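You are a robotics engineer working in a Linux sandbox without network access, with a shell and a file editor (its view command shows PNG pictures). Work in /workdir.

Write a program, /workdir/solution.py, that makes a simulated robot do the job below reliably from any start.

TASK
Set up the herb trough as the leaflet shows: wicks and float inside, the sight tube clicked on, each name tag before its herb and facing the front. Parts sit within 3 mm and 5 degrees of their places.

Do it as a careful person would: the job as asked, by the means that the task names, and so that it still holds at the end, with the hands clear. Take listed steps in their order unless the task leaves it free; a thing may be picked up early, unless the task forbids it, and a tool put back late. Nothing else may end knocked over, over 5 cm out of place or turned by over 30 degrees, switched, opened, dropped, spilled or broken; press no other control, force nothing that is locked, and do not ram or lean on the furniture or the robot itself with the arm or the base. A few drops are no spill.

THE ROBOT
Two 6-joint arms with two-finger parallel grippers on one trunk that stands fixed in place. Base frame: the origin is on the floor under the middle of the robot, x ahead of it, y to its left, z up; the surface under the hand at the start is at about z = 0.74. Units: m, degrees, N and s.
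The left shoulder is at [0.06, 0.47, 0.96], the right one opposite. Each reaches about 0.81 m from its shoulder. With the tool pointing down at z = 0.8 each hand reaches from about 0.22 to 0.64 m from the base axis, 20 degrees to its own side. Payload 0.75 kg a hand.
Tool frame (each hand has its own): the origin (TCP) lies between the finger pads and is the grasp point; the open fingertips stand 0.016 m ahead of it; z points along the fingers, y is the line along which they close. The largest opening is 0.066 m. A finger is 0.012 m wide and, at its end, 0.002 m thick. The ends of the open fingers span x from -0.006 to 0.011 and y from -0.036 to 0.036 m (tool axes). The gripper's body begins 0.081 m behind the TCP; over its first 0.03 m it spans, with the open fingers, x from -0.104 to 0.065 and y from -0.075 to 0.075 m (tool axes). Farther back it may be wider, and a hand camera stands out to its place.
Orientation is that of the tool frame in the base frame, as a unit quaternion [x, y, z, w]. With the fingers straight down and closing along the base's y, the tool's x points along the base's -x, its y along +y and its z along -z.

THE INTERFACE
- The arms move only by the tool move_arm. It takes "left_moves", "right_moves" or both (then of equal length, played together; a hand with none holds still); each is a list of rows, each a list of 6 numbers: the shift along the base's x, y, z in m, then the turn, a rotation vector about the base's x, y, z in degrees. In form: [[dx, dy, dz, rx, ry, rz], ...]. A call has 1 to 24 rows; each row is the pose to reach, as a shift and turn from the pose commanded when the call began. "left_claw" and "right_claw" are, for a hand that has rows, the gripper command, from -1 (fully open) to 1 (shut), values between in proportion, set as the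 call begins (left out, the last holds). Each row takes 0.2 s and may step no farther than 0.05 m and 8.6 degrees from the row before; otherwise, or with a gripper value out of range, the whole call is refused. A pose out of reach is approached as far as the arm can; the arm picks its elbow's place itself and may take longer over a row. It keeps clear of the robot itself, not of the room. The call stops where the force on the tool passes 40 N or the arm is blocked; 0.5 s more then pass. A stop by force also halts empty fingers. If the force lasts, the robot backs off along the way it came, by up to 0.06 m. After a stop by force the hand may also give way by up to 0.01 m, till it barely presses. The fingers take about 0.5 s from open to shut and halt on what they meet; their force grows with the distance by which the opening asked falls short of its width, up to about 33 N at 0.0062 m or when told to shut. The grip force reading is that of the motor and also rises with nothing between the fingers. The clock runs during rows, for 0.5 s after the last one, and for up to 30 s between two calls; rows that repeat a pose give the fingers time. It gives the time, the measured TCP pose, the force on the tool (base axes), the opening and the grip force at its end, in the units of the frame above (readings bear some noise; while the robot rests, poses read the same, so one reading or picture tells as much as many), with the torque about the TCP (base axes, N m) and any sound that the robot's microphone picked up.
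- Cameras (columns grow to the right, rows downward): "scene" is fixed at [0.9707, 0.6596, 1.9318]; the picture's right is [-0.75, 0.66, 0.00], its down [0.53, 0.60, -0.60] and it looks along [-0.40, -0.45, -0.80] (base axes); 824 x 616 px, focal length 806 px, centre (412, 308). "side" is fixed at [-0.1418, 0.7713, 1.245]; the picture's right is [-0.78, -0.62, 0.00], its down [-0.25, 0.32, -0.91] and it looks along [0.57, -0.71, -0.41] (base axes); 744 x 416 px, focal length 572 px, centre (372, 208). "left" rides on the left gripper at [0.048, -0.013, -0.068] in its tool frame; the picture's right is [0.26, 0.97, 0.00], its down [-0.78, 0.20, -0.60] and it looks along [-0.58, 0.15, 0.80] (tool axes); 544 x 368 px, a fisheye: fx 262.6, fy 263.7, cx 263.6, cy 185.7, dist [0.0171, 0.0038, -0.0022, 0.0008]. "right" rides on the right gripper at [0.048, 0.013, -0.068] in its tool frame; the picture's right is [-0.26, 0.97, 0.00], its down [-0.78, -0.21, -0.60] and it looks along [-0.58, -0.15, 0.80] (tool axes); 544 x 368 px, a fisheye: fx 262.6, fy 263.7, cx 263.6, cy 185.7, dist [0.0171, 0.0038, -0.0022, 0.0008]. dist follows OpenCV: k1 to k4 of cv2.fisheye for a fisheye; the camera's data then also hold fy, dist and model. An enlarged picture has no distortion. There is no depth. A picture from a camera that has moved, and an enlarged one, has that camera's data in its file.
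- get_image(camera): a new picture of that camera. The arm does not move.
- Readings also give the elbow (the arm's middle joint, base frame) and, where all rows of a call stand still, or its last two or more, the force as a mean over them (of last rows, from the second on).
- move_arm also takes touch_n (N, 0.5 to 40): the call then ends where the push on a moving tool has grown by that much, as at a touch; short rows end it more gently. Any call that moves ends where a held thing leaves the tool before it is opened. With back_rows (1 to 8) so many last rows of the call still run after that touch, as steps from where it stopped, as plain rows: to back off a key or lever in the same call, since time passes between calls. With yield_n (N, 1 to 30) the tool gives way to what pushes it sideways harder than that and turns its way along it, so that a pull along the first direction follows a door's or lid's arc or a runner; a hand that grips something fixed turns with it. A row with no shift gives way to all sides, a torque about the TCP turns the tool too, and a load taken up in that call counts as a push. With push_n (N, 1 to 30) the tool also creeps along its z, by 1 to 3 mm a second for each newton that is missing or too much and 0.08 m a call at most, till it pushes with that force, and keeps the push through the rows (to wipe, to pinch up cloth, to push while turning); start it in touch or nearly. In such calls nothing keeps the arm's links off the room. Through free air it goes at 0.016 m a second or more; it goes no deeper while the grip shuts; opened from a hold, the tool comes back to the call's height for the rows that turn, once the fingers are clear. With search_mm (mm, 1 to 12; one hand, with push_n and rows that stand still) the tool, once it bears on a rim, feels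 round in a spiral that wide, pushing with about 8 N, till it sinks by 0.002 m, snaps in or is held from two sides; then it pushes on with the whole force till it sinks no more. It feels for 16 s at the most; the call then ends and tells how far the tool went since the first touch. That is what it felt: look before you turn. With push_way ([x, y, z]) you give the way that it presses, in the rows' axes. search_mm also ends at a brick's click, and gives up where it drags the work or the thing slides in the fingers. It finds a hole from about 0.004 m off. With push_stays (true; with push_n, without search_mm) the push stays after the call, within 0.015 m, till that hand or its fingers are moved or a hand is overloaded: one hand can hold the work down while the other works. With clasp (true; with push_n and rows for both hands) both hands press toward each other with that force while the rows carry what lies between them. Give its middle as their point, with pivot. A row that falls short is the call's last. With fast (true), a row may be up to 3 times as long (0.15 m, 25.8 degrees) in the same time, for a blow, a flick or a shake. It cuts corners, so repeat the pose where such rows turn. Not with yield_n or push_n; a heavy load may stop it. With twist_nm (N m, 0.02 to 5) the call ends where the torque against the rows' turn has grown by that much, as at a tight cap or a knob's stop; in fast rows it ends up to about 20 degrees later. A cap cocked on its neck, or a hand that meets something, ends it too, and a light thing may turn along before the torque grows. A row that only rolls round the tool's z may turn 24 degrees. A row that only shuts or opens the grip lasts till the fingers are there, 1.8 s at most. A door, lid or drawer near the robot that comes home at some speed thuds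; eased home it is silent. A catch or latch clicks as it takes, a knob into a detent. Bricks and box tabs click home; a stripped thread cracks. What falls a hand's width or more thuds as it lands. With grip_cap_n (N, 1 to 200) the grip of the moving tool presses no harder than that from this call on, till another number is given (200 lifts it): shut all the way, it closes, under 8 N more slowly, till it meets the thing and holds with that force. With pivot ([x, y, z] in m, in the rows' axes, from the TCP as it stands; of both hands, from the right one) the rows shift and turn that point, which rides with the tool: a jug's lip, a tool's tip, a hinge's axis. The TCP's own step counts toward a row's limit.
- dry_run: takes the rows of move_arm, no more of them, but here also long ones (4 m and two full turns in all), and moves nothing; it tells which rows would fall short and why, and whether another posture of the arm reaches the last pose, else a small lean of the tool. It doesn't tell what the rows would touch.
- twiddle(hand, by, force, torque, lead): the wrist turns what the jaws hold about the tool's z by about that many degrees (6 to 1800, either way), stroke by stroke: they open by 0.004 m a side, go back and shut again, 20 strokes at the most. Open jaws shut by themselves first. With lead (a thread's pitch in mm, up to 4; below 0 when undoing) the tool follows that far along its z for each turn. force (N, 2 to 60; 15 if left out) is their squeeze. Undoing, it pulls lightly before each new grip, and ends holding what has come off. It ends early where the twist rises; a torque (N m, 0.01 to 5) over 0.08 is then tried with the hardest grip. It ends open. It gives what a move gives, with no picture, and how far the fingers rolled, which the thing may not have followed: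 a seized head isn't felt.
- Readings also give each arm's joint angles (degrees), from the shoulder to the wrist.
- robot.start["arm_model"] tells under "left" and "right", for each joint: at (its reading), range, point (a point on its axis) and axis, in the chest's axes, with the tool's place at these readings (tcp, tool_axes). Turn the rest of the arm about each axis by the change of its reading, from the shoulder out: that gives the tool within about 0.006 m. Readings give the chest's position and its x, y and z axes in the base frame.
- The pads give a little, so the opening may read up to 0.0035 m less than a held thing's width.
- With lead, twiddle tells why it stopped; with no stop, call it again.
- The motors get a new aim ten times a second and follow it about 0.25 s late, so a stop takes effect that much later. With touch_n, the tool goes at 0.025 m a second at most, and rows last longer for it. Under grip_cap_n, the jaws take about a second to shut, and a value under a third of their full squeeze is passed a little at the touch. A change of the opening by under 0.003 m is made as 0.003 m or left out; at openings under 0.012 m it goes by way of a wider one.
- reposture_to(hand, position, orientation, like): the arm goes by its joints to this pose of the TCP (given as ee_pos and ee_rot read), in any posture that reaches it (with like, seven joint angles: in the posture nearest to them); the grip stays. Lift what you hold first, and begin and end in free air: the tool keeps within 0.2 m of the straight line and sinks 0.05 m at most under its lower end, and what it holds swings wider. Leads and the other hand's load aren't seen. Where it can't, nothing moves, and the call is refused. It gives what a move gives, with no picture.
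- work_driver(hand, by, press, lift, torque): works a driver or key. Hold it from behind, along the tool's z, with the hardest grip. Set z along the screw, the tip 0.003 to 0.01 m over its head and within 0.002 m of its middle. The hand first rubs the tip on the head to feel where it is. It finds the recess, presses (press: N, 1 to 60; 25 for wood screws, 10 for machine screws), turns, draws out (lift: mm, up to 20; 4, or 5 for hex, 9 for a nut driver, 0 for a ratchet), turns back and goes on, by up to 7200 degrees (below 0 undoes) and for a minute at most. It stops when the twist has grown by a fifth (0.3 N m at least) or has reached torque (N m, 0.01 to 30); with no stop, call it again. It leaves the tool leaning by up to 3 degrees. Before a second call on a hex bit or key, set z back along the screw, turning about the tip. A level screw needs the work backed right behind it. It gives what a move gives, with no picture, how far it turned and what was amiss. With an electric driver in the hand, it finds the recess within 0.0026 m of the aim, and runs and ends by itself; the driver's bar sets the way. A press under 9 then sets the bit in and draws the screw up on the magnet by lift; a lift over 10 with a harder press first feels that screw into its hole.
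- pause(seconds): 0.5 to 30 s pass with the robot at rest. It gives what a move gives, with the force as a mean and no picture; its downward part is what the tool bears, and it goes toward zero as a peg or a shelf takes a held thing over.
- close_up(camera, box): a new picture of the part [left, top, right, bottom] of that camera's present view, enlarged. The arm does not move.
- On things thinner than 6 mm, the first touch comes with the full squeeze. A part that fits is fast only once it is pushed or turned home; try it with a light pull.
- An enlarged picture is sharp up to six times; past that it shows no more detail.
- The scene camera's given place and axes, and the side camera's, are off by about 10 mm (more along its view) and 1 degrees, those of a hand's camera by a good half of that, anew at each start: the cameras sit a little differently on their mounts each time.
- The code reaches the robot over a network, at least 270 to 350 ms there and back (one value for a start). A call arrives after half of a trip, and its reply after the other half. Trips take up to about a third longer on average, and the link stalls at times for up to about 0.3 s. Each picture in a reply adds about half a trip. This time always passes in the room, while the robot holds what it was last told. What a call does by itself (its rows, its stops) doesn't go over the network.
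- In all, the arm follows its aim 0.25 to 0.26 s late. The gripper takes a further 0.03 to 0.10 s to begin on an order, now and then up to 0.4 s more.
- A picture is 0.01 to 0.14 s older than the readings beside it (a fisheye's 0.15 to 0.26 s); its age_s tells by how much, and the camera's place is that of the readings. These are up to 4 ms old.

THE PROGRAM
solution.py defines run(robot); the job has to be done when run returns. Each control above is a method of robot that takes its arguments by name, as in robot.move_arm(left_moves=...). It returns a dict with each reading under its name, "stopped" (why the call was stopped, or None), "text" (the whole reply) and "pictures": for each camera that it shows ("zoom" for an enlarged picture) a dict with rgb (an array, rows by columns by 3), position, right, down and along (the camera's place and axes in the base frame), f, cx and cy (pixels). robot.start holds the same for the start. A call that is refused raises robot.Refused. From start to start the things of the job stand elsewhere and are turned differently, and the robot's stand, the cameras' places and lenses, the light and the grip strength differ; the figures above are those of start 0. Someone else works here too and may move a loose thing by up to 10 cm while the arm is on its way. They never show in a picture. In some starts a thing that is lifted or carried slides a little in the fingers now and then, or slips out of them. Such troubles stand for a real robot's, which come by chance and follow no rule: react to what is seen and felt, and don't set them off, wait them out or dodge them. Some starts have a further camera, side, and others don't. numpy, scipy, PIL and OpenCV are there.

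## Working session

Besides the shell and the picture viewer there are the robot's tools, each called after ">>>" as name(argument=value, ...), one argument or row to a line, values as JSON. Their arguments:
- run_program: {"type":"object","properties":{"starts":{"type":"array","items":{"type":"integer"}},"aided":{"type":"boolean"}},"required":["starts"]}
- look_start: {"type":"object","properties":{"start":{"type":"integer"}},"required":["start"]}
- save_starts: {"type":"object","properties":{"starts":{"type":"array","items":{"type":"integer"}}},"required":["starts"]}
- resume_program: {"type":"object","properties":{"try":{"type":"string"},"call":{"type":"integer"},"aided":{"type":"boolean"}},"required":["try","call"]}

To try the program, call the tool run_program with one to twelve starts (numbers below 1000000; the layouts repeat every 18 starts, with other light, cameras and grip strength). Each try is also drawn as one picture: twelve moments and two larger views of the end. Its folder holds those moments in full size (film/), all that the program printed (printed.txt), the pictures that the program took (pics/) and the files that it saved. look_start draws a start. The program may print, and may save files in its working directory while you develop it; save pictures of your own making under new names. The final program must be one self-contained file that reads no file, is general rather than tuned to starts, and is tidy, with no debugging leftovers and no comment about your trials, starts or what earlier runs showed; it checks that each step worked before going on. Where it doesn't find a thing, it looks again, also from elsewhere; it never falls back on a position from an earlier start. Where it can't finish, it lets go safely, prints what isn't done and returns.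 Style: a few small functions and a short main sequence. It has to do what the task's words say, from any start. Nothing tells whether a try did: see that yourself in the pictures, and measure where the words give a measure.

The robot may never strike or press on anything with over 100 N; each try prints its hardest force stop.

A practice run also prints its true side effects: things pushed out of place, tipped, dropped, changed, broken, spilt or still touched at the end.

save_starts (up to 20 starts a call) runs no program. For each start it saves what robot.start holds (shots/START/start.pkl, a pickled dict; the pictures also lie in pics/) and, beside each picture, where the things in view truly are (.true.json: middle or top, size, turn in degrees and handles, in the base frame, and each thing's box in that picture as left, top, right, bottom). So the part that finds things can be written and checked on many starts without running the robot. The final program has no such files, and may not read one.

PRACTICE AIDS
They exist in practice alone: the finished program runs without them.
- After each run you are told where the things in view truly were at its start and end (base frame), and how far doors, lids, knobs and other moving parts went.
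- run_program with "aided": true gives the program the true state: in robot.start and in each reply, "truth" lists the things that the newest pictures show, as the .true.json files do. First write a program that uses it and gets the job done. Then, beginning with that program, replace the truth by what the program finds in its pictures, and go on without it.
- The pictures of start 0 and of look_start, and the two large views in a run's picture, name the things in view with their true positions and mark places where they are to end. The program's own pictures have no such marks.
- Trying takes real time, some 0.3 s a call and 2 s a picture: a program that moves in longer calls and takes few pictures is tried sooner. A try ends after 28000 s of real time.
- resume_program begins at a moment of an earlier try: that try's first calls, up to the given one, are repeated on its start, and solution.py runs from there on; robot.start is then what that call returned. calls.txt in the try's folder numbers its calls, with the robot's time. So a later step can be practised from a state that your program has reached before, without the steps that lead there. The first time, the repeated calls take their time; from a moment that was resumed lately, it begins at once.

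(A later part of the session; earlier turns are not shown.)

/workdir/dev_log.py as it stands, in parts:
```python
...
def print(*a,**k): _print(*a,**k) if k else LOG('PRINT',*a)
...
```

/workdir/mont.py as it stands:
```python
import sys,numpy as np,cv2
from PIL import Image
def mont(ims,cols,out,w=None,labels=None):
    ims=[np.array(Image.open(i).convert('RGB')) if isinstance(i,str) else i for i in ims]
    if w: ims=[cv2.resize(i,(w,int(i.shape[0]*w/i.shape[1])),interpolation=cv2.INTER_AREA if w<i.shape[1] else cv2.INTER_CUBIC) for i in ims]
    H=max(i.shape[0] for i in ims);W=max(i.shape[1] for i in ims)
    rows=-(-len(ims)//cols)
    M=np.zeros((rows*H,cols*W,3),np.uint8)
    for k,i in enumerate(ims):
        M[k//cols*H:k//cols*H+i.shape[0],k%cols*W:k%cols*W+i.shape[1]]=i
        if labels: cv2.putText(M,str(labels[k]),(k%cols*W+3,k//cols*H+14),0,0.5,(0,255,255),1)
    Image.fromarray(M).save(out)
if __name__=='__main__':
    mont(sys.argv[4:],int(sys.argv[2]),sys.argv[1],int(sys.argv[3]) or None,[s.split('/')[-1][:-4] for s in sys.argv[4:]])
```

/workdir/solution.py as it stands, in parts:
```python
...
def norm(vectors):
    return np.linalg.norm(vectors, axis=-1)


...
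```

>>> run_program(
  starts=[72,73,75,76,77,78,80,81,86,87,88,89],
  aided=false,
)

```text
start 72: the program ran to its end; ended at 947 s after 544 calls; force stops 0; side effects: none; picture: runs/018_start72/film.png
truly, at the start (base frame, m): herb trough middle [0.494, -0.009, 0.777], turned -87.0 degrees; trough deck middle [0.455, 0.355, 0.768], turned 0.0 degrees; basil pot middle [0.492, -0.382, 0.806], turned -18.0 degrees; basil name tag middle [0.564, -0.259, 0.769], turned -89.0 degrees; wick stick middle [0.382, -0.031, 0.761], turned 120.0 degrees; chives pot middle [0.312, -0.474, 0.797], turned -28.0 degrees; chives name tag middle [0.459, -0.261, 0.769], turned -89.0 degrees; wick stick middle [0.556, 0.482, 0.761], turned 31.0 degrees; sage pot middle [0.405, -0.267, 0.806], turned 90.0 degrees; sage name tag middle [0.354, -0.262, 0.769], turned -89.0 degrees; wick stick middle [0.556, 0.179, 0.77], turned 42.0 degrees; gauge float middle [0.509, 0.214, 0.793], turned -15.0 degrees; sight tube middle [0.575, 0.225, 0.774], turned 90.0 degrees; herb pot board middle [0.46, -0.321, 0.752], turned -89.0 degrees; trough deck board middle [0.455, 0.3, 0.752], turned -90.0 degrees
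truly, at the end (base frame, m): herb trough middle [0.495, -0.009, 0.777], turned -87.0 degrees; trough deck middle [0.495, -0.01, 0.809], turned -86.0 degrees; basil pot middle [0.504, 0.092, 0.834], turned 33.0 degrees; basil name tag middle [0.449, 0.088, 0.818], turned -86.0 degrees; wick stick middle [0.513, -0.068, 0.766], turned 118.0 degrees; chives pot middle [0.508, 0.011, 0.834], turned 136.0 degrees; chives name tag middle [0.454, 0.008, 0.818], turned -86.0 degrees; wick stick middle [0.508, 0.012, 0.766], turned -161.0 degrees; sage pot middle [0.514, -0.068, 0.834], turned -82.0 degrees; sage name tag middle [0.459, -0.072, 0.818], turned -86.0 degrees; wick stick middle [0.503, 0.092, 0.766], turned -175.0 degrees; gauge float middle [0.524, -0.125, 0.789], turned -106.0 degrees; sight tube middle [0.525, -0.126, 0.838], turned -116.0 degrees; red sock middle [0.458, 0.526, 0.759], its own corners (two of the hem, then the upper outer ends) [[0.534, 0.537, 0.747], [0.431, 0.544, 0.741], [0.449, 0.513, 0.741], [0.446, 0.466, 0.743]], the middle of its top edge [0.483, 0.539, 0.797], 34% lying open; herb pot board middle [0.46, -0.321, 0.752], turned -89.0 degrees; trough deck board middle [0.455, 0.3, 0.752], turned -90.0 degrees
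Trying again: the basil pot is not where it was expected.
The herb trough is set up.

start 73: the program ran to its end; ended at 852 s after 475 calls; force stops 0; side effects: none; picture: runs/018_start73/film.png
truly, at the start (base frame, m): herb trough middle [0.443, -0.023, 0.777], turned -88.0 degrees; trough deck middle [0.423, 0.386, 0.768], turned 7.0 degrees; basil pot middle [0.484, -0.477, 0.797], turned 83.0 degrees; basil name tag middle [0.51, -0.26, 0.769], turned -90.0 degrees; wick stick middle [0.346, 0.103, 0.761], turned 147.0 degrees; chives pot middle [0.324, -0.124, 0.797], turned -17.0 degrees; chives name tag middle [0.405, -0.26, 0.769], turned -90.0 degrees; wick stick middle [0.355, 0.166, 0.746], turned -7.0 degrees; sage pot middle [0.371, -0.485, 0.797], turned -162.0 degrees; sage name tag middle [0.3, -0.26, 0.769], turned -90.0 degrees; wick stick middle [0.308, 0.279, 0.77], turned 18.0 degrees; gauge float middle [0.468, 0.239, 0.793], turned 91.0 degrees; sight tube middle [0.547, 0.233, 0.774], turned 145.0 degrees; trough deck board middle [0.417, 0.313, 0.752], turned -89.0 degrees; herb pot board middle [0.405, -0.32, 0.752], turned -90.0 degrees; herb trough leaflet middle [0.71, -0.01, 0.873], turned -90.0 degrees
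truly, at the end (base frame, m): herb trough middle [0.441, -0.023, 0.777], turned -88.0 degrees; trough deck middle [0.441, -0.024, 0.809], turned -88.0 degrees; basil pot middle [0.452, 0.078, 0.834], turned -149.0 degrees; basil name tag middle [0.398, 0.075, 0.818], turned -87.0 degrees; wick stick middle [0.455, -0.003, 0.766], turned 123.0 degrees; chives pot middle [0.456, -0.002, 0.834], turned -32.0 degrees; chives name tag middle [0.401, -0.005, 0.818], turned -88.0 degrees; wick stick middle [0.452, 0.077, 0.766], turned 147.0 degrees; sage pot middle [0.458, -0.083, 0.834], turned -106.0 degrees; sage name tag middle [0.403, -0.085, 0.818], turned -88.0 degrees; wick stick middle [0.457, -0.083, 0.766], turned -139.0 degrees; gauge float middle [0.467, -0.14, 0.789], turned 90.0 degrees; sight tube middle [0.467, -0.141, 0.838], turned 129.0 degrees; red sock middle [0.408, 0.526, 0.759], its own corners (two of the hem, then the upper outer ends) [[0.484, 0.537, 0.747], [0.381, 0.544, 0.741], [0.399, 0.513, 0.741], [0.396, 0.466, 0.743]], the middle of its top edge [0.433, 0.539, 0.797], 34% lying open; herb pot board middle [0.405, -0.32, 0.752], turned -90.0 degrees; trough deck board middle [0.417, 0.314, 0.752], turned -89.0 degrees
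The herb trough is set up.

start 75: the program ran to its end; ended at 915 s after 520 calls; force stops 0; side effects: none; picture: runs/018_start75/film.png
truly, at the start (base frame, m): herb trough middle [0.437, -0.016, 0.777], turned -92.0 degrees; trough deck middle [0.413, 0.368, 0.768], turned 4.0 degrees; basil pot middle [0.548, -0.483, 0.797], turned -158.0 degrees; basil name tag middle [0.513, -0.262, 0.769], turned -88.0 degrees; wick stick middle [0.24, 0.077, 0.761], turned -113.0 degrees; chives pot middle [0.293, -0.01, 0.797], turned -57.0 degrees; chives name tag middle [0.408, -0.265, 0.769], turned -88.0 degrees; wick stick middle [0.346, 0.151, 0.761], turned -4.0 degrees; sage pot middle [0.29, -0.406, 0.806], turned 160.0 degrees; sage name tag middle [0.303, -0.268, 0.769], turned -88.0 degrees; wick stick middle [0.583, 0.283, 0.77], turned -93.0 degrees; gauge float middle [0.465, 0.254, 0.793], turned -141.0 degrees; sight tube middle [0.542, 0.246, 0.774], turned 94.0 degrees; herb pot board middle [0.41, -0.325, 0.752], turned -88.0 degrees; trough deck board middle [0.417, 0.313, 0.752], turned -86.0 degrees; herb trough leaflet middle [0.715, -0.03, 0.873], turned -89.0 degrees
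truly, at the end (base frame, m): herb trough middle [0.436, -0.014, 0.777], turned -92.0 degrees; trough deck middle [0.436, -0.013, 0.809], turned -92.0 degrees; basil pot middle [0.453, 0.086, 0.834], turned -53.0 degrees; basil name tag middle [0.399, 0.088, 0.818], turned -92.0 degrees; wick stick middle [0.448, -0.074, 0.766], turned -112.0 degrees; chives pot middle [0.451, 0.006, 0.834], turned 5.0 degrees; chives name tag middle [0.397, 0.008, 0.818], turned -92.0 degrees; wick stick middle [0.45, 0.006, 0.766], turned 32.0 degrees; sage pot middle [0.449, -0.073, 0.834], turned -161.0 degrees; sage name tag middle [0.395, -0.071, 0.818], turned -91.0 degrees; wick stick middle [0.453, 0.086, 0.766], turned -89.0 degrees; gauge float middle [0.454, -0.132, 0.789], turned -147.0 degrees; sight tube middle [0.455, -0.131, 0.838], turned 100.0 degrees; red sock middle [0.408, 0.525, 0.759], its own corners (two of the hem, then the upper outer ends) [[0.485, 0.537, 0.747], [0.381, 0.544, 0.741], [0.399, 0.512, 0.741], [0.396, 0.466, 0.743]], the middle of its top edge [0.433, 0.539, 0.797], 34% lying open; herb pot board middle [0.41, -0.325, 0.752], turned -88.0 degrees; trough deck board middle [0.417, 0.313, 0.752], turned -86.0 degrees
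Trying again: the chives pot is not where it was expected.
The herb trough is set up.

start 76: the program ran to its end; ended at 787 s after 458 calls; force stops 0; side effects: none; picture: runs/018_start76/film.png
truly, at the start (base frame, m): herb trough middle [0.499, -0.056, 0.777], turned -88.0 degrees; trough deck middle [0.475, 0.309, 0.768], turned -2.0 degrees; basil pot middle [0.401, -0.332, 0.806], turned 101.0 degrees; basil name tag middle [0.555, -0.311, 0.769], turned -86.0 degrees; wick stick middle [0.306, -0.021, 0.761], turned 164.0 degrees; chives pot middle [0.574, -0.41, 0.806], turned -65.0 degrees; chives name tag middle [0.45, -0.319, 0.769], turned -86.0 degrees; wick stick middle [0.37, -0.045, 0.761], turned 109.0 degrees; sage pot middle [0.467, -0.485, 0.806], turned 3.0 degrees; sage name tag middle [0.346, -0.327, 0.769], turned -86.0 degrees; wick stick middle [0.372, 0.166, 0.77], turned 160.0 degrees; gauge float middle [0.516, 0.164, 0.793], turned -163.0 degrees; sight tube middle [0.589, 0.174, 0.774], turned 88.0 degrees; herb pot board middle [0.455, -0.379, 0.752], turned -86.0 degrees; trough deck board middle [0.472, 0.254, 0.752], turned -92.0 degrees; serviette middle [0.713, -0.389, 0.76], its own corners [[0.642, -0.425, 0.751], [0.669, -0.319, 0.758], [0.671, -0.336, 0.757], [0.787, -0.485, 0.741]], 25% lying open
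truly, at the end (base frame, m): herb trough middle [0.501, -0.055, 0.777], turned -89.0 degrees; trough deck middle [0.502, -0.055, 0.809], turned -89.0 degrees; basil pot middle [0.515, 0.046, 0.834], turned -121.0 degrees; basil name tag middle [0.46, 0.044, 0.818], turned -88.0 degrees; wick stick middle [0.516, -0.114, 0.766], turned -26.0 degrees; chives pot middle [0.517, -0.035, 0.834], turned 55.0 degrees; chives name tag middle [0.462, -0.036, 0.818], turned -88.0 degrees; wick stick middle [0.516, -0.034, 0.766], turned 55.0 degrees; sage pot middle [0.517, -0.114, 0.834], turned 171.0 degrees; sage name tag middle [0.464, -0.116, 0.818], turned -88.0 degrees; wick stick middle [0.514, 0.046, 0.766], turned -52.0 degrees; gauge float middle [0.526, -0.173, 0.789], turned 124.0 degrees; sight tube middle [0.527, -0.172, 0.838], turned -32.0 degrees; herb pot board middle [0.455, -0.379, 0.752], turned -86.0 degrees; red sock middle [0.458, 0.475, 0.759], its own corners (two of the hem, then the upper outer ends) [[0.535, 0.487, 0.747], [0.431, 0.494, 0.741], [0.449, 0.462, 0.741], [0.446, 0.416, 0.743]], the middle of its top edge [0.483, 0.489, 0.797], 34% lying open; trough deck board middle [0.472, 0.254, 0.752], turned -92.0 degrees
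The herb trough is set up.

start 77: the program ran to its end; ended at 1287 s after 649 calls; force stops 0; side effects: none; picture: runs/018_start77/film.png
truly, at the start (base frame, m): herb trough middle [0.54, -0.004, 0.777], turned -87.0 degrees; trough deck middle [0.483, 0.358, 0.768], turned 1.0 degrees; basil pot middle [0.696, -0.068, 0.769], turned -18.0 degrees; basil name tag middle [0.611, -0.255, 0.769], turned -86.0 degrees; wick stick middle [0.35, 0.074, 0.761], turned -71.0 degrees; chives pot middle [0.385, -0.098, 0.797], turned -85.0 degrees; chives name tag middle [0.506, -0.262, 0.769], turned -86.0 degrees; wick stick middle [0.506, 0.192, 0.77], turned 66.0 degrees; sage pot middle [0.661, -0.568, 0.769], turned -173.0 degrees; sage name tag middle [0.401, -0.269, 0.769], turned -86.0 degrees; wick stick middle [0.373, 0.142, 0.761], turned 145.0 degrees; gauge float middle [0.534, 0.229, 0.793], turned 91.0 degrees; sight tube middle [0.604, 0.23, 0.774], turned 91.0 degrees; herb pot board middle [0.51, -0.322, 0.752], turned -86.0 degrees; serviette middle [0.763, -0.339, 0.76], its own corners [[0.692, -0.375, 0.751], [0.719, -0.269, 0.758], [0.721, -0.286, 0.757], [0.837, -0.435, 0.741]], 25% lying open; trough deck board middle [0.483, 0.303, 0.752], turned -89.0 degrees
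truly, at the end (base frame, m): herb trough middle [0.481, -0.004, 0.777], turned -85.0 degrees; trough deck middle [0.481, -0.004, 0.809], turned -85.0 degrees; basil pot middle [0.487, 0.096, 0.834], turned -118.0 degrees; basil name tag middle [0.432, 0.092, 0.818], turned -85.0 degrees; wick stick middle [0.5, -0.062, 0.766], turned -112.0 degrees; chives pot middle [0.494, 0.019, 0.834], turned -146.0 degrees; chives name tag middle [0.44, 0.012, 0.818], turned -85.0 degrees; wick stick middle [0.487, 0.097, 0.766], turned 78.0 degrees; sage pot middle [0.501, -0.062, 0.834], turned -41.0 degrees; sage name tag middle [0.447, -0.067, 0.818], turned -84.0 degrees; wick stick middle [0.494, 0.018, 0.766], turned 84.0 degrees; gauge float middle [0.513, -0.12, 0.789], turned -36.0 degrees; sight tube middle [0.514, -0.119, 0.838], turned 45.0 degrees; trough deck board middle [0.483, 0.303, 0.752], turned -89.0 degrees; herb pot board middle [0.509, -0.323, 0.752], turned -86.0 degrees; red sock middle [0.508, 0.525, 0.759], its own corners (two of the hem, then the upper outer ends) [[0.585, 0.537, 0.747], [0.481, 0.544, 0.741], [0.499, 0.512, 0.741], [0.496, 0.466, 0.743]], the middle of its top edge [0.533, 0.539, 0.797], 34% lying open
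Trying again: the chives pot is not where it was expected.
The herb trough is set up.

start 78: the program ran to its end; ended at 853 s after 488 calls; force stops 0; side effects: none; picture: runs/018_start78/film.png
truly, at the start (base frame, m): herb trough middle [0.493, -0.026, 0.777], turned -88.0 degrees; trough deck middle [0.467, 0.361, 0.768], turned 0.0 degrees; basil pot middle [0.613, -0.165, 0.797], turned -18.0 degrees; basil name tag middle [0.555, -0.262, 0.769], turned -89.0 degrees; wick stick middle [0.555, 0.264, 0.77], turned 95.0 degrees; chives pot middle [0.512, -0.444, 0.806], turned 10.0 degrees; chives name tag middle [0.45, -0.263, 0.769], turned -89.0 degrees; wick stick middle [0.614, 0.07, 0.761], turned 25.0 degrees; sage pot middle [0.368, -0.424, 0.806], turned 34.0 degrees; sage name tag middle [0.345, -0.265, 0.769], turned -89.0 degrees; wick stick middle [0.638, 0.122, 0.761], turned -103.0 degrees; gauge float middle [0.516, 0.231, 0.793], turned 90.0 degrees; sight tube middle [0.586, 0.231, 0.774], turned 90.0 degrees; herb pot board middle [0.451, -0.323, 0.752], turned -89.0 degrees; trough deck board middle [0.467, 0.306, 0.752], turned -90.0 degrees
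truly, at the end (base frame, m): herb trough middle [0.464, -0.029, 0.777], turned -87.0 degrees; trough deck middle [0.464, -0.029, 0.809], turned -87.0 degrees; basil pot middle [0.474, 0.073, 0.834], turned -27.0 degrees; basil name tag middle [0.419, 0.069, 0.818], turned -87.0 degrees; wick stick middle [0.482, -0.088, 0.766], turned 37.0 degrees; chives pot middle [0.478, -0.007, 0.834], turned 128.0 degrees; chives name tag middle [0.423, -0.01, 0.818], turned -87.0 degrees; wick stick middle [0.477, -0.008, 0.766], turned 2.0 degrees; sage pot middle [0.482, -0.087, 0.834], turned 109.0 degrees; sage name tag middle [0.427, -0.091, 0.818], turned -87.0 degrees; wick stick middle [0.473, 0.072, 0.766], turned -67.0 degrees; gauge float middle [0.492, -0.146, 0.789], turned -140.0 degrees; sight tube middle [0.493, -0.145, 0.838], turned -97.0 degrees; herb pot board middle [0.45, -0.323, 0.752], turned -89.0 degrees; red sock middle [0.458, 0.526, 0.759], its own corners (two of the hem, then the upper outer ends) [[0.534, 0.537, 0.747], [0.431, 0.544, 0.741], [0.449, 0.513, 0.741], [0.446, 0.466, 0.743]], the middle of its top edge [0.483, 0.539, 0.797], 34% lying open; trough deck board middle [0.467, 0.306, 0.752], turned -90.0 degrees
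The herb trough is set up.

start 80: the program ran to its end; ended at 732 s after 432 calls; force stops 0; side effects: none; picture: runs/018_start80/film.png
truly, at the start (base frame, m): herb trough middle [0.444, -0.053, 0.777], turned -90.0 degrees; trough deck middle [0.405, 0.305, 0.768], turned 0.0 degrees; basil pot middle [0.481, -0.474, 0.806], turned 0.0 degrees; basil name tag middle [0.508, -0.326, 0.769], turned -94.0 degrees; wick stick middle [0.289, -0.089, 0.761], turned -27.0 degrees; chives pot middle [0.347, -0.356, 0.806], turned -93.0 degrees; chives name tag middle [0.403, -0.318, 0.769], turned -94.0 degrees; wick stick middle [0.57, 0.061, 0.761], turned 111.0 degrees; sage pot middle [0.305, -0.545, 0.797], turned 74.0 degrees; sage name tag middle [0.299, -0.311, 0.769], turned -94.0 degrees; wick stick middle [0.304, -0.045, 0.761], turned 25.0 degrees; gauge float middle [0.455, 0.175, 0.793], turned 90.0 degrees; sight tube middle [0.512, 0.183, 0.774], turned -85.0 degrees; herb pot board middle [0.399, -0.378, 0.752], turned -94.0 degrees; trough deck board middle [0.405, 0.25, 0.752], turned -90.0 degrees; herb trough leaflet middle [0.705, -0.045, 0.873], turned -90.0 degrees
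truly, at the end (base frame, m): herb trough middle [0.445, -0.052, 0.777], turned -90.0 degrees; trough deck middle [0.446, -0.051, 0.809], turned -90.0 degrees; basil pot middle [0.461, 0.05, 0.834], turned 122.0 degrees; basil name tag middle [0.407, 0.049, 0.818], turned -91.0 degrees; wick stick middle [0.46, -0.112, 0.766], turned 23.0 degrees; chives pot middle [0.46, -0.032, 0.834], turned 13.0 degrees; chives name tag middle [0.407, -0.031, 0.818], turned -90.0 degrees; wick stick middle [0.46, 0.049, 0.766], turned 177.0 degrees; sage pot middle [0.461, -0.111, 0.834], turned 137.0 degrees; sage name tag middle [0.406, -0.111, 0.818], turned -90.0 degrees; wick stick middle [0.459, -0.032, 0.766], turned 131.0 degrees; gauge float middle [0.467, -0.17, 0.789], turned -22.0 degrees; sight tube middle [0.468, -0.169, 0.838], turned -168.0 degrees; herb pot board middle [0.399, -0.378, 0.752], turned -94.0 degrees; red sock middle [0.408, 0.475, 0.759], its own corners (two of the hem, then the upper outer ends) [[0.485, 0.487, 0.747], [0.381, 0.494, 0.741], [0.399, 0.462, 0.741], [0.396, 0.416, 0.743]], the middle of its top edge [0.433, 0.489, 0.797], 34% lying open; trough deck board middle [0.405, 0.25, 0.752], turned -90.0 degrees
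The herb trough is set up.

start 81: the program ran to its end; ended at 1053 s after 589 calls; force stops 0; side effects: none; picture: runs/018_start81/film.png
truly, at the start (base frame, m): herb trough middle [0.552, 0.004, 0.777], turned -92.0 degrees; trough deck middle [0.505, 0.355, 0.768], turned 0.0 degrees; basil pot middle [0.569, -0.349, 0.806], turned 23.0 degrees; basil name tag middle [0.625, -0.264, 0.769], turned -90.0 degrees; wick stick middle [0.467, 0.247, 0.77], turned 74.0 degrees; chives pot middle [0.489, -0.501, 0.797], turned 20.0 degrees; chives name tag middle [0.52, -0.264, 0.769], turned -90.0 degrees; wick stick middle [0.423, 0.061, 0.761], turned -144.0 degrees; sage pot middle [0.35, -0.103, 0.797], turned 61.0 degrees; sage name tag middle [0.415, -0.265, 0.769], turned -90.0 degrees; wick stick middle [0.647, 0.18, 0.77], turned -3.0 degrees; gauge float middle [0.555, 0.225, 0.793], turned 90.0 degrees; sight tube middle [0.625, 0.225, 0.774], turned 90.0 degrees; herb pot board middle [0.52, -0.324, 0.752], turned -90.0 degrees; trough deck board middle [0.505, 0.3, 0.752], turned -90.0 degrees
truly, at the end (base frame, m): herb trough middle [0.556, 0.004, 0.777], turned -93.0 degrees; trough deck middle [0.556, 0.005, 0.809], turned -93.0 degrees; basil pot middle [0.575, 0.103, 0.834], turned 45.0 degrees; basil name tag middle [0.521, 0.106, 0.818], turned -93.0 degrees; wick stick middle [0.571, 0.023, 0.766], turned -56.0 degrees; chives pot middle [0.571, 0.024, 0.834], turned 166.0 degrees; chives name tag middle [0.516, 0.026, 0.818], turned -92.0 degrees; wick stick middle [0.567, -0.056, 0.766], turned -111.0 degrees; sage pot middle [0.568, -0.056, 0.834], turned -53.0 degrees; sage name tag middle [0.513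, -0.054, 0.818], turned -93.0 degrees; wick stick middle [0.574, 0.103, 0.766], turned 55.0 degrees; gauge float middle [0.573, -0.115, 0.789], turned -42.0 degrees; sight tube middle [0.572, -0.114, 0.838], turned 46.0 degrees; red sock middle [0.508, 0.525, 0.759], its own corners (two of the hem, then the upper outer ends) [[0.585, 0.537, 0.747], [0.481, 0.544, 0.741], [0.499, 0.512, 0.741], [0.496, 0.466, 0.743]], the middle of its top edge [0.533, 0.539, 0.797], 34% lying open; herb pot board middle [0.52, -0.324, 0.752], turned -90.0 degrees; trough deck board middle [0.505, 0.3, 0.752], turned -90.0 degrees
Trying again: the deck has turned in the fingers.
Trying again: the deck has turned in the fingers.
The herb trough is set up.

start 86: the program ran to its end; ended at 947 s after 525 calls; force stops 0; side effects: none; picture: runs/018_start86/film.png
truly, at the start (base frame, m): herb trough middle [0.504, -0.105, 0.777], turned -85.0 degrees; trough deck middle [0.447, 0.265, 0.768], turned -2.0 degrees; basil pot middle [0.438, -0.606, 0.797], turned 114.0 degrees; basil name tag middle [0.553, -0.352, 0.769], turned -88.0 degrees; wick stick middle [0.319, 0.042, 0.761], turned 167.0 degrees; chives pot middle [0.532, -0.512, 0.806], turned -1.0 degrees; chives name tag middle [0.448, -0.355, 0.769], turned -88.0 degrees; wick stick middle [0.576, 0.057, 0.746], turned -3.0 degrees; sage pot middle [0.43, -0.452, 0.806], turned -42.0 degrees; sage name tag middle [0.344, -0.359, 0.769], turned -88.0 degrees; wick stick middle [0.602, -0.003, 0.761], turned 112.0 degrees; gauge float middle [0.492, 0.133, 0.793], turned 88.0 degrees; sight tube middle [0.562, 0.13, 0.774], turned 88.0 degrees; herb pot board middle [0.451, -0.415, 0.752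], turned -88.0 degrees; trough deck board middle [0.445, 0.21, 0.752], turned -92.0 degrees; serviette middle [0.713, -0.439, 0.76], its own corners [[0.642, -0.475, 0.751], [0.669, -0.369, 0.758], [0.671, -0.386, 0.757], [0.787, -0.535, 0.741]], 25% lying open
truly, at the end (base frame, m): herb trough middle [0.45, -0.111, 0.777], turned -86.0 degrees; trough deck middle [0.451, -0.111, 0.809], turned -86.0 degrees; basil pot middle [0.459, -0.01, 0.834], turned -150.0 degrees; basil name tag middle [0.404, -0.014, 0.818], turned -86.0 degrees; wick stick middle [0.469, -0.17, 0.766], turned 100.0 degrees; chives pot middle [0.464, -0.09, 0.834], turned -18.0 degrees; chives name tag middle [0.409, -0.094, 0.818], turned -86.0 degrees; wick stick middle [0.458, -0.01, 0.766], turned 163.0 degrees; sage pot middle [0.47, -0.169, 0.834], turned -50.0 degrees; sage name tag middle [0.416, -0.173, 0.818], turned -85.0 degrees; wick stick middle [0.463, -0.09, 0.766], turned 88.0 degrees; gauge float middle [0.48, -0.228, 0.789], turned -57.0 degrees; sight tube middle [0.481, -0.227, 0.838], turned -22.0 degrees; red sock middle [0.458, 0.425, 0.759], its own corners (two of the hem, then the upper outer ends) [[0.535, 0.437, 0.747], [0.431, 0.444, 0.741], [0.449, 0.412, 0.741], [0.446, 0.366, 0.743]], the middle of its top edge [0.483, 0.439, 0.797], 34% lying open; herb pot board middle [0.451, -0.415, 0.752], turned -88.0 degrees; trough deck board middle [0.445, 0.21, 0.752], turned -92.0 degrees
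The herb trough is set up.

start 87: the program ran to its end; ended at 868 s after 508 calls; force stops 0; side effects: none; picture: runs/018_start87/film.png
truly, at the start (base frame, m): herb trough middle [0.435, -0.01, 0.777], turned -90.0 degrees; trough deck middle [0.409, 0.367, 0.768], turned -7.0 degrees; basil pot middle [0.455, -0.314, 0.806], turned -11.0 degrees; basil name tag middle [0.505, -0.277, 0.769], turned -92.0 degrees; wick stick middle [0.548, 0.019, 0.761], turned 76.0 degrees; chives pot middle [0.553, -0.069, 0.797], turned -114.0 degrees; chives name tag middle [0.4, -0.273, 0.769], turned -92.0 degrees; wick stick middle [0.32, 0.133, 0.761], turned -169.0 degrees; sage pot middle [0.333, -0.489, 0.797], turned 41.0 degrees; sage name tag middle [0.295, -0.27, 0.769], turned -92.0 degrees; wick stick middle [0.411, 0.24, 0.77], turned -3.0 degrees; gauge float middle [0.443, 0.232, 0.793], turned 83.0 degrees; sight tube middle [0.512, 0.223, 0.774], turned 83.0 degrees; herb pot board middle [0.398, -0.333, 0.752], turned -92.0 degrees; trough deck board middle [0.402, 0.312, 0.752], turned -97.0 degrees; serviette middle [0.663, -0.339, 0.76], its own corners [[0.592, -0.375, 0.751], [0.619, -0.269, 0.758], [0.621, -0.286, 0.757], [0.737, -0.435, 0.741]], 25% lying open
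truly, at the end (base frame, m): herb trough middle [0.437, -0.011, 0.777], turned -90.0 degrees; trough deck middle [0.437, -0.01, 0.809], turned -90.0 degrees; basil pot middle [0.452, 0.091, 0.834], turned 110.0 degrees; basil name tag middle [0.397, 0.091, 0.818], turned -90.0 degrees; wick stick middle [0.451, 0.09, 0.766], turned -165.0 degrees; chives pot middle [0.451, 0.011, 0.834], turned -78.0 degrees; chives name tag middle [0.397, 0.011, 0.818], turned -90.0 degrees; wick stick middle [0.451, -0.07, 0.766], turned 108.0 degrees; sage pot middle [0.452, -0.069, 0.834], turned -48.0 degrees; sage name tag middle [0.397, -0.07, 0.818], turned -89.0 degrees; wick stick middle [0.451, 0.01, 0.766], turned -16.0 degrees; gauge float middle [0.459, -0.128, 0.789], turned -92.0 degrees; sight tube middle [0.459, -0.128, 0.838], turned -139.0 degrees; herb pot board middle [0.398, -0.333, 0.752], turned -92.0 degrees; trough deck board middle [0.402, 0.312, 0.752], turned -97.0 degrees; red sock middle [0.408, 0.525, 0.759], its own corners (two of the hem, then the upper outer ends) [[0.485, 0.537, 0.747], [0.381, 0.544, 0.741], [0.399, 0.512, 0.741], [0.396, 0.466, 0.743]], the middle of its top edge [0.433, 0.539, 0.797], 34% lying open
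The herb trough is set up.

start 88: the program ran to its end; ended at 1311 s after 681 calls; force stops 0; side effects: none; picture: runs/018_start88/film.png
truly, at the start (base frame, m): herb trough middle [0.549, -0.054, 0.777], turned -95.0 degrees; trough deck middle [0.505, 0.305, 0.768], turned 0.0 degrees; basil pot middle [0.432, -0.123, 0.769], turned -174.0 degrees; basil name tag middle [0.626, -0.306, 0.769], turned -90.0 degrees; wick stick middle [0.425, 0.046, 0.761], turned 2.0 degrees; chives pot middle [0.461, -0.586, 0.797], turned 76.0 degrees; chives name tag middle [0.521, -0.306, 0.769], turned -90.0 degrees; wick stick middle [0.379, 0.068, 0.761], turned -114.0 degrees; sage pot middle [0.577, -0.373, 0.806], turned 98.0 degrees; sage name tag middle [0.416, -0.305, 0.769], turned -90.0 degrees; wick stick middle [0.583, 0.427, 0.761], turned -9.0 degrees; gauge float middle [0.543, 0.177, 0.793], turned -152.0 degrees; sight tube middle [0.625, 0.175, 0.774], turned 90.0 degrees; herb pot board middle [0.52, -0.366, 0.752], turned -90.0 degrees; trough deck board middle [0.505, 0.25, 0.752], turned -90.0 degrees; serviette middle [0.763, -0.389, 0.76], its own corners [[0.692, -0.425, 0.751], [0.719, -0.319, 0.758], [0.721, -0.336, 0.757], [0.837, -0.485, 0.741]], 25% lying open
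truly, at the end (base frame, m): herb trough middle [0.551, -0.046, 0.777], turned -93.0 degrees; trough deck middle [0.55, -0.045, 0.809], turned -93.0 degrees; basil pot middle [0.57, 0.054, 0.834], turned 140.0 degrees; basil name tag middle [0.516, 0.056, 0.818], turned -93.0 degrees; wick stick middle [0.566, -0.027, 0.766], turned 43.0 degrees; chives pot middle [0.566, -0.026, 0.834], turned -148.0 degrees; chives name tag middle [0.511, -0.023, 0.818], turned -93.0 degrees; wick stick middle [0.562, -0.106, 0.766], turned -146.0 degrees; sage pot middle [0.562, -0.105, 0.834], turned -178.0 degrees; sage name tag middle [0.507, -0.104, 0.818], turned -92.0 degrees; wick stick middle [0.57, 0.053, 0.766], turned -86.0 degrees; gauge float middle [0.567, -0.165, 0.789], turned -2.0 degrees; sight tube middle [0.566, -0.164, 0.838], turned 18.0 degrees; red sock middle [0.508, 0.475, 0.759], its own corners (two of the hem, then the upper outer ends) [[0.585, 0.487, 0.747], [0.481, 0.494, 0.741], [0.499, 0.462, 0.741], [0.496, 0.416, 0.743]], the middle of its top edge [0.533, 0.489, 0.797], 34% lying open; herb pot board middle [0.52, -0.365, 0.752], turned -90.0 degrees; trough deck board middle [0.505, 0.25, 0.752], turned -90.0 degrees
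Trying again: the deck has turned in the fingers.
The herb trough is set up.

start 89: the program ran to its end; ended at 1208 s after 649 calls; force stops 0; side effects: none; picture: runs/018_start89/film.png
truly, at the start (base frame, m): herb trough middle [0.536, -0.013, 0.777], turned -97.0 degrees; trough deck middle [0.497, 0.363, 0.768], turned -3.0 degrees; basil pot middle [0.618, -0.388, 0.806], turned 172.0 degrees; basil name tag middle [0.603, -0.279, 0.769], turned -92.0 degrees; wick stick middle [0.622, 0.159, 0.751], turned 164.0 degrees; chives pot middle [0.697, -0.482, 0.797], turned 57.0 degrees; chives name tag middle [0.498, -0.275, 0.769], turned -92.0 degrees; wick stick middle [0.357, 0.103, 0.761], turned -85.0 degrees; sage pot middle [0.406, -0.573, 0.769], turned -178.0 degrees; sage name tag middle [0.393, -0.27, 0.769], turned -92.0 degrees; wick stick middle [0.367, 0.014, 0.761], turned 106.0 degrees; gauge float middle [0.545, 0.213, 0.793], turned 50.0 degrees; sight tube middle [0.594, 0.219, 0.774], turned 120.0 degrees; trough deck board middle [0.494, 0.308, 0.752], turned -93.0 degrees; herb pot board middle [0.496, -0.335, 0.752], turned -92.0 degrees
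truly, at the end (base frame, m): herb trough middle [0.536, -0.012, 0.777], turned -97.0 degrees; trough deck middle [0.537, -0.012, 0.809], turned -97.0 degrees; basil pot middle [0.563, 0.086, 0.834], turned 28.0 degrees; basil name tag middle [0.509, 0.092, 0.818], turned -97.0 degrees; wick stick middle [0.562, 0.085, 0.766], turned -8.0 degrees; chives pot middle [0.553, 0.007, 0.834], turned 126.0 degrees; chives name tag middle [0.499, 0.013, 0.818], turned -97.0 degrees; wick stick middle [0.543, -0.073, 0.766], turned -130.0 degrees; sage pot middle [0.544, -0.073, 0.834], turned -86.0 degrees; sage name tag middle [0.49, -0.066, 0.818], turned -97.0 degrees; wick stick middle [0.553, 0.006, 0.766], turned 87.0 degrees; gauge float middle [0.544, -0.132, 0.789], turned -25.0 degrees; sight tube middle [0.545, -0.131, 0.838], turned 118.0 degrees; trough deck board middle [0.494, 0.308, 0.752], turned -93.0 degrees; herb pot board middle [0.496, -0.335, 0.752], turned -92.0 degrees; red sock middle [0.508, 0.525, 0.759], its own corners (two of the hem, then the upper outer ends) [[0.585, 0.537, 0.747], [0.481, 0.544, 0.741], [0.499, 0.512, 0.741], [0.496, 0.466, 0.743]], the middle of its top edge [0.533, 0.539, 0.797], 34% lying open
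The herb trough is set up.
```

```bash
cd /workdir; cp solution.py /tmp/solution_018.py; cp -r src src_018; ls runs/018_start72; cat > chk.py <<'E'
# end poses as the run tool reported them: trough, deck, basil pot, basil tag, wick, chives pot, chives tag, wick, sage pot, sage tag, wick, float, tube  (x y yaw in mm, degrees)
import numpy as np,sys
D={
72:"495 -9 -87;495 -10 -86;504 92;449 88 -86;513 -68;508 11;454 8 -86;508 12;514 -68;459 -72 -86;503 92;524 -125;525 -126",
73:"441 -23 -88;441 -24 -88;452 78;398 75 -87;455 -3;456 -2;401 -5 -88;452 77;458 -83;403 -85 -88;457 -83;467 -140;467 -141",
75:"436 -14 -92;436 -13 -92;453 86;399 88 -92;448 -74;451 6;397 8 -92;450 6;449 -73;395 -71 -91;453 86;454 -132;455 -131",
76:"501 -55 -89;502 -55 -89;515 46;460 44 -88;516 -114;517 -35;462 -36 -88;516 -34;517 -114;464 -116 -88;514 46;526 -173;527 -172",
77:"481 -4 -85;481 -4 -85;487 96;432 92 -85;500 -62;494 19;440 12 -85;487 97;501 -62;447 -67 -84;494 18;513 -120;514 -119",
78:"464 -29 -87;464 -29 -87;474 73;419 69 -87;482 -88;478 -7;423 -10 -87;477 -8;482 -87;427 -91 -87;473 72;492 -146;493 -145",
80:"445 -52 -90;446 -51 -90;461 50;407 49 -91;460 -112;460 -32;407 -31 -90;460 49;461 -111;406 -111 -90;459 -32;467 -170;468 -169",
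81:"556 4 -93;556 5 -93;575 103;521 106 -93;571 23;571 24;516 26 -92;567 -56;568 -56;513 -54 -93;574 103;573 -115;572 -114",
86:"450 -111 -86;451 -111 -86;459 -10;404 -14 -86;469 -170;464 -90;409 -94 -86;458 -10;470 -169;416 -173 -85;463 -90;480 -228;481 -227",
87:"437 -11 -90;437 -10 -90;452 91;397 91 -90;451 90;451 11;397 11 -90;451 -70;452 -69;397 -70 -89;451 10;459 -128;459 -128",
88:"551 -46 -93;550 -45 -93;570 54;516 56 -93;566 -27;566 -26;511 -23 -93;562 -106;562 -105;507 -104 -92;570 53;567 -165;566 -164",
89:"536 -12 -97;537 -12 -97;563 86;509 92 -97;562 85;553 7;499 13 -97;543 -73;544 -73;490 -66 -97;553 6;544 -132;545 -131"}
P=[(-100,14.5),(-20,14.5),(60,14.5)];T=[(x,-40) for x,_ in P];G=[(118,22)]
want=[[(0,0)],P[:1],T[:1],P,P[1:2],T[1:2],P,P[2:],T[2:],P,G,G]
for s,t in D.items():
    r=[list(map(float,e.split())) for e in t.split(';')];a=np.radians(r[0][2]);R=np.array([[np.cos(a),-np.sin(a)],[np.sin(a),np.cos(a)]])
    e=[np.linalg.norm((np.array(p[:2])-r[0][:2])@R-w,axis=1).min() for p,w in zip(r[1:],want)]
    print(s,'max off %.1f mm'%max(e),'max yaw %d'%max(abs(p[2]-r[0][2]) for p in r if len(p)>2))
E
python3 chk.py; python3 mont.py /tmp/m.png 4 480 $(for d in runs/018_*; do ls $d/film/11_*; done)
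```

```text
calls.txt
film
film.png
pics
printed.txt
solution.py
72 max off 1.9 mm max yaw 1
73 max off 1.3 mm max yaw 1
75 max off 2.0 mm max yaw 1
76 max off 2.0 mm max yaw 1
77 max off 1.8 mm max yaw 1
78 max off 1.6 mm max yaw 0
80 max off 2.5 mm max yaw 1
81 max off 1.7 mm max yaw 1
86 max off 1.8 mm max yaw 1
87 max off 2.1 mm max yaw 1
88 max off 1.7 mm max yaw 1
89 max off 1.7 mm max yaw 0
```

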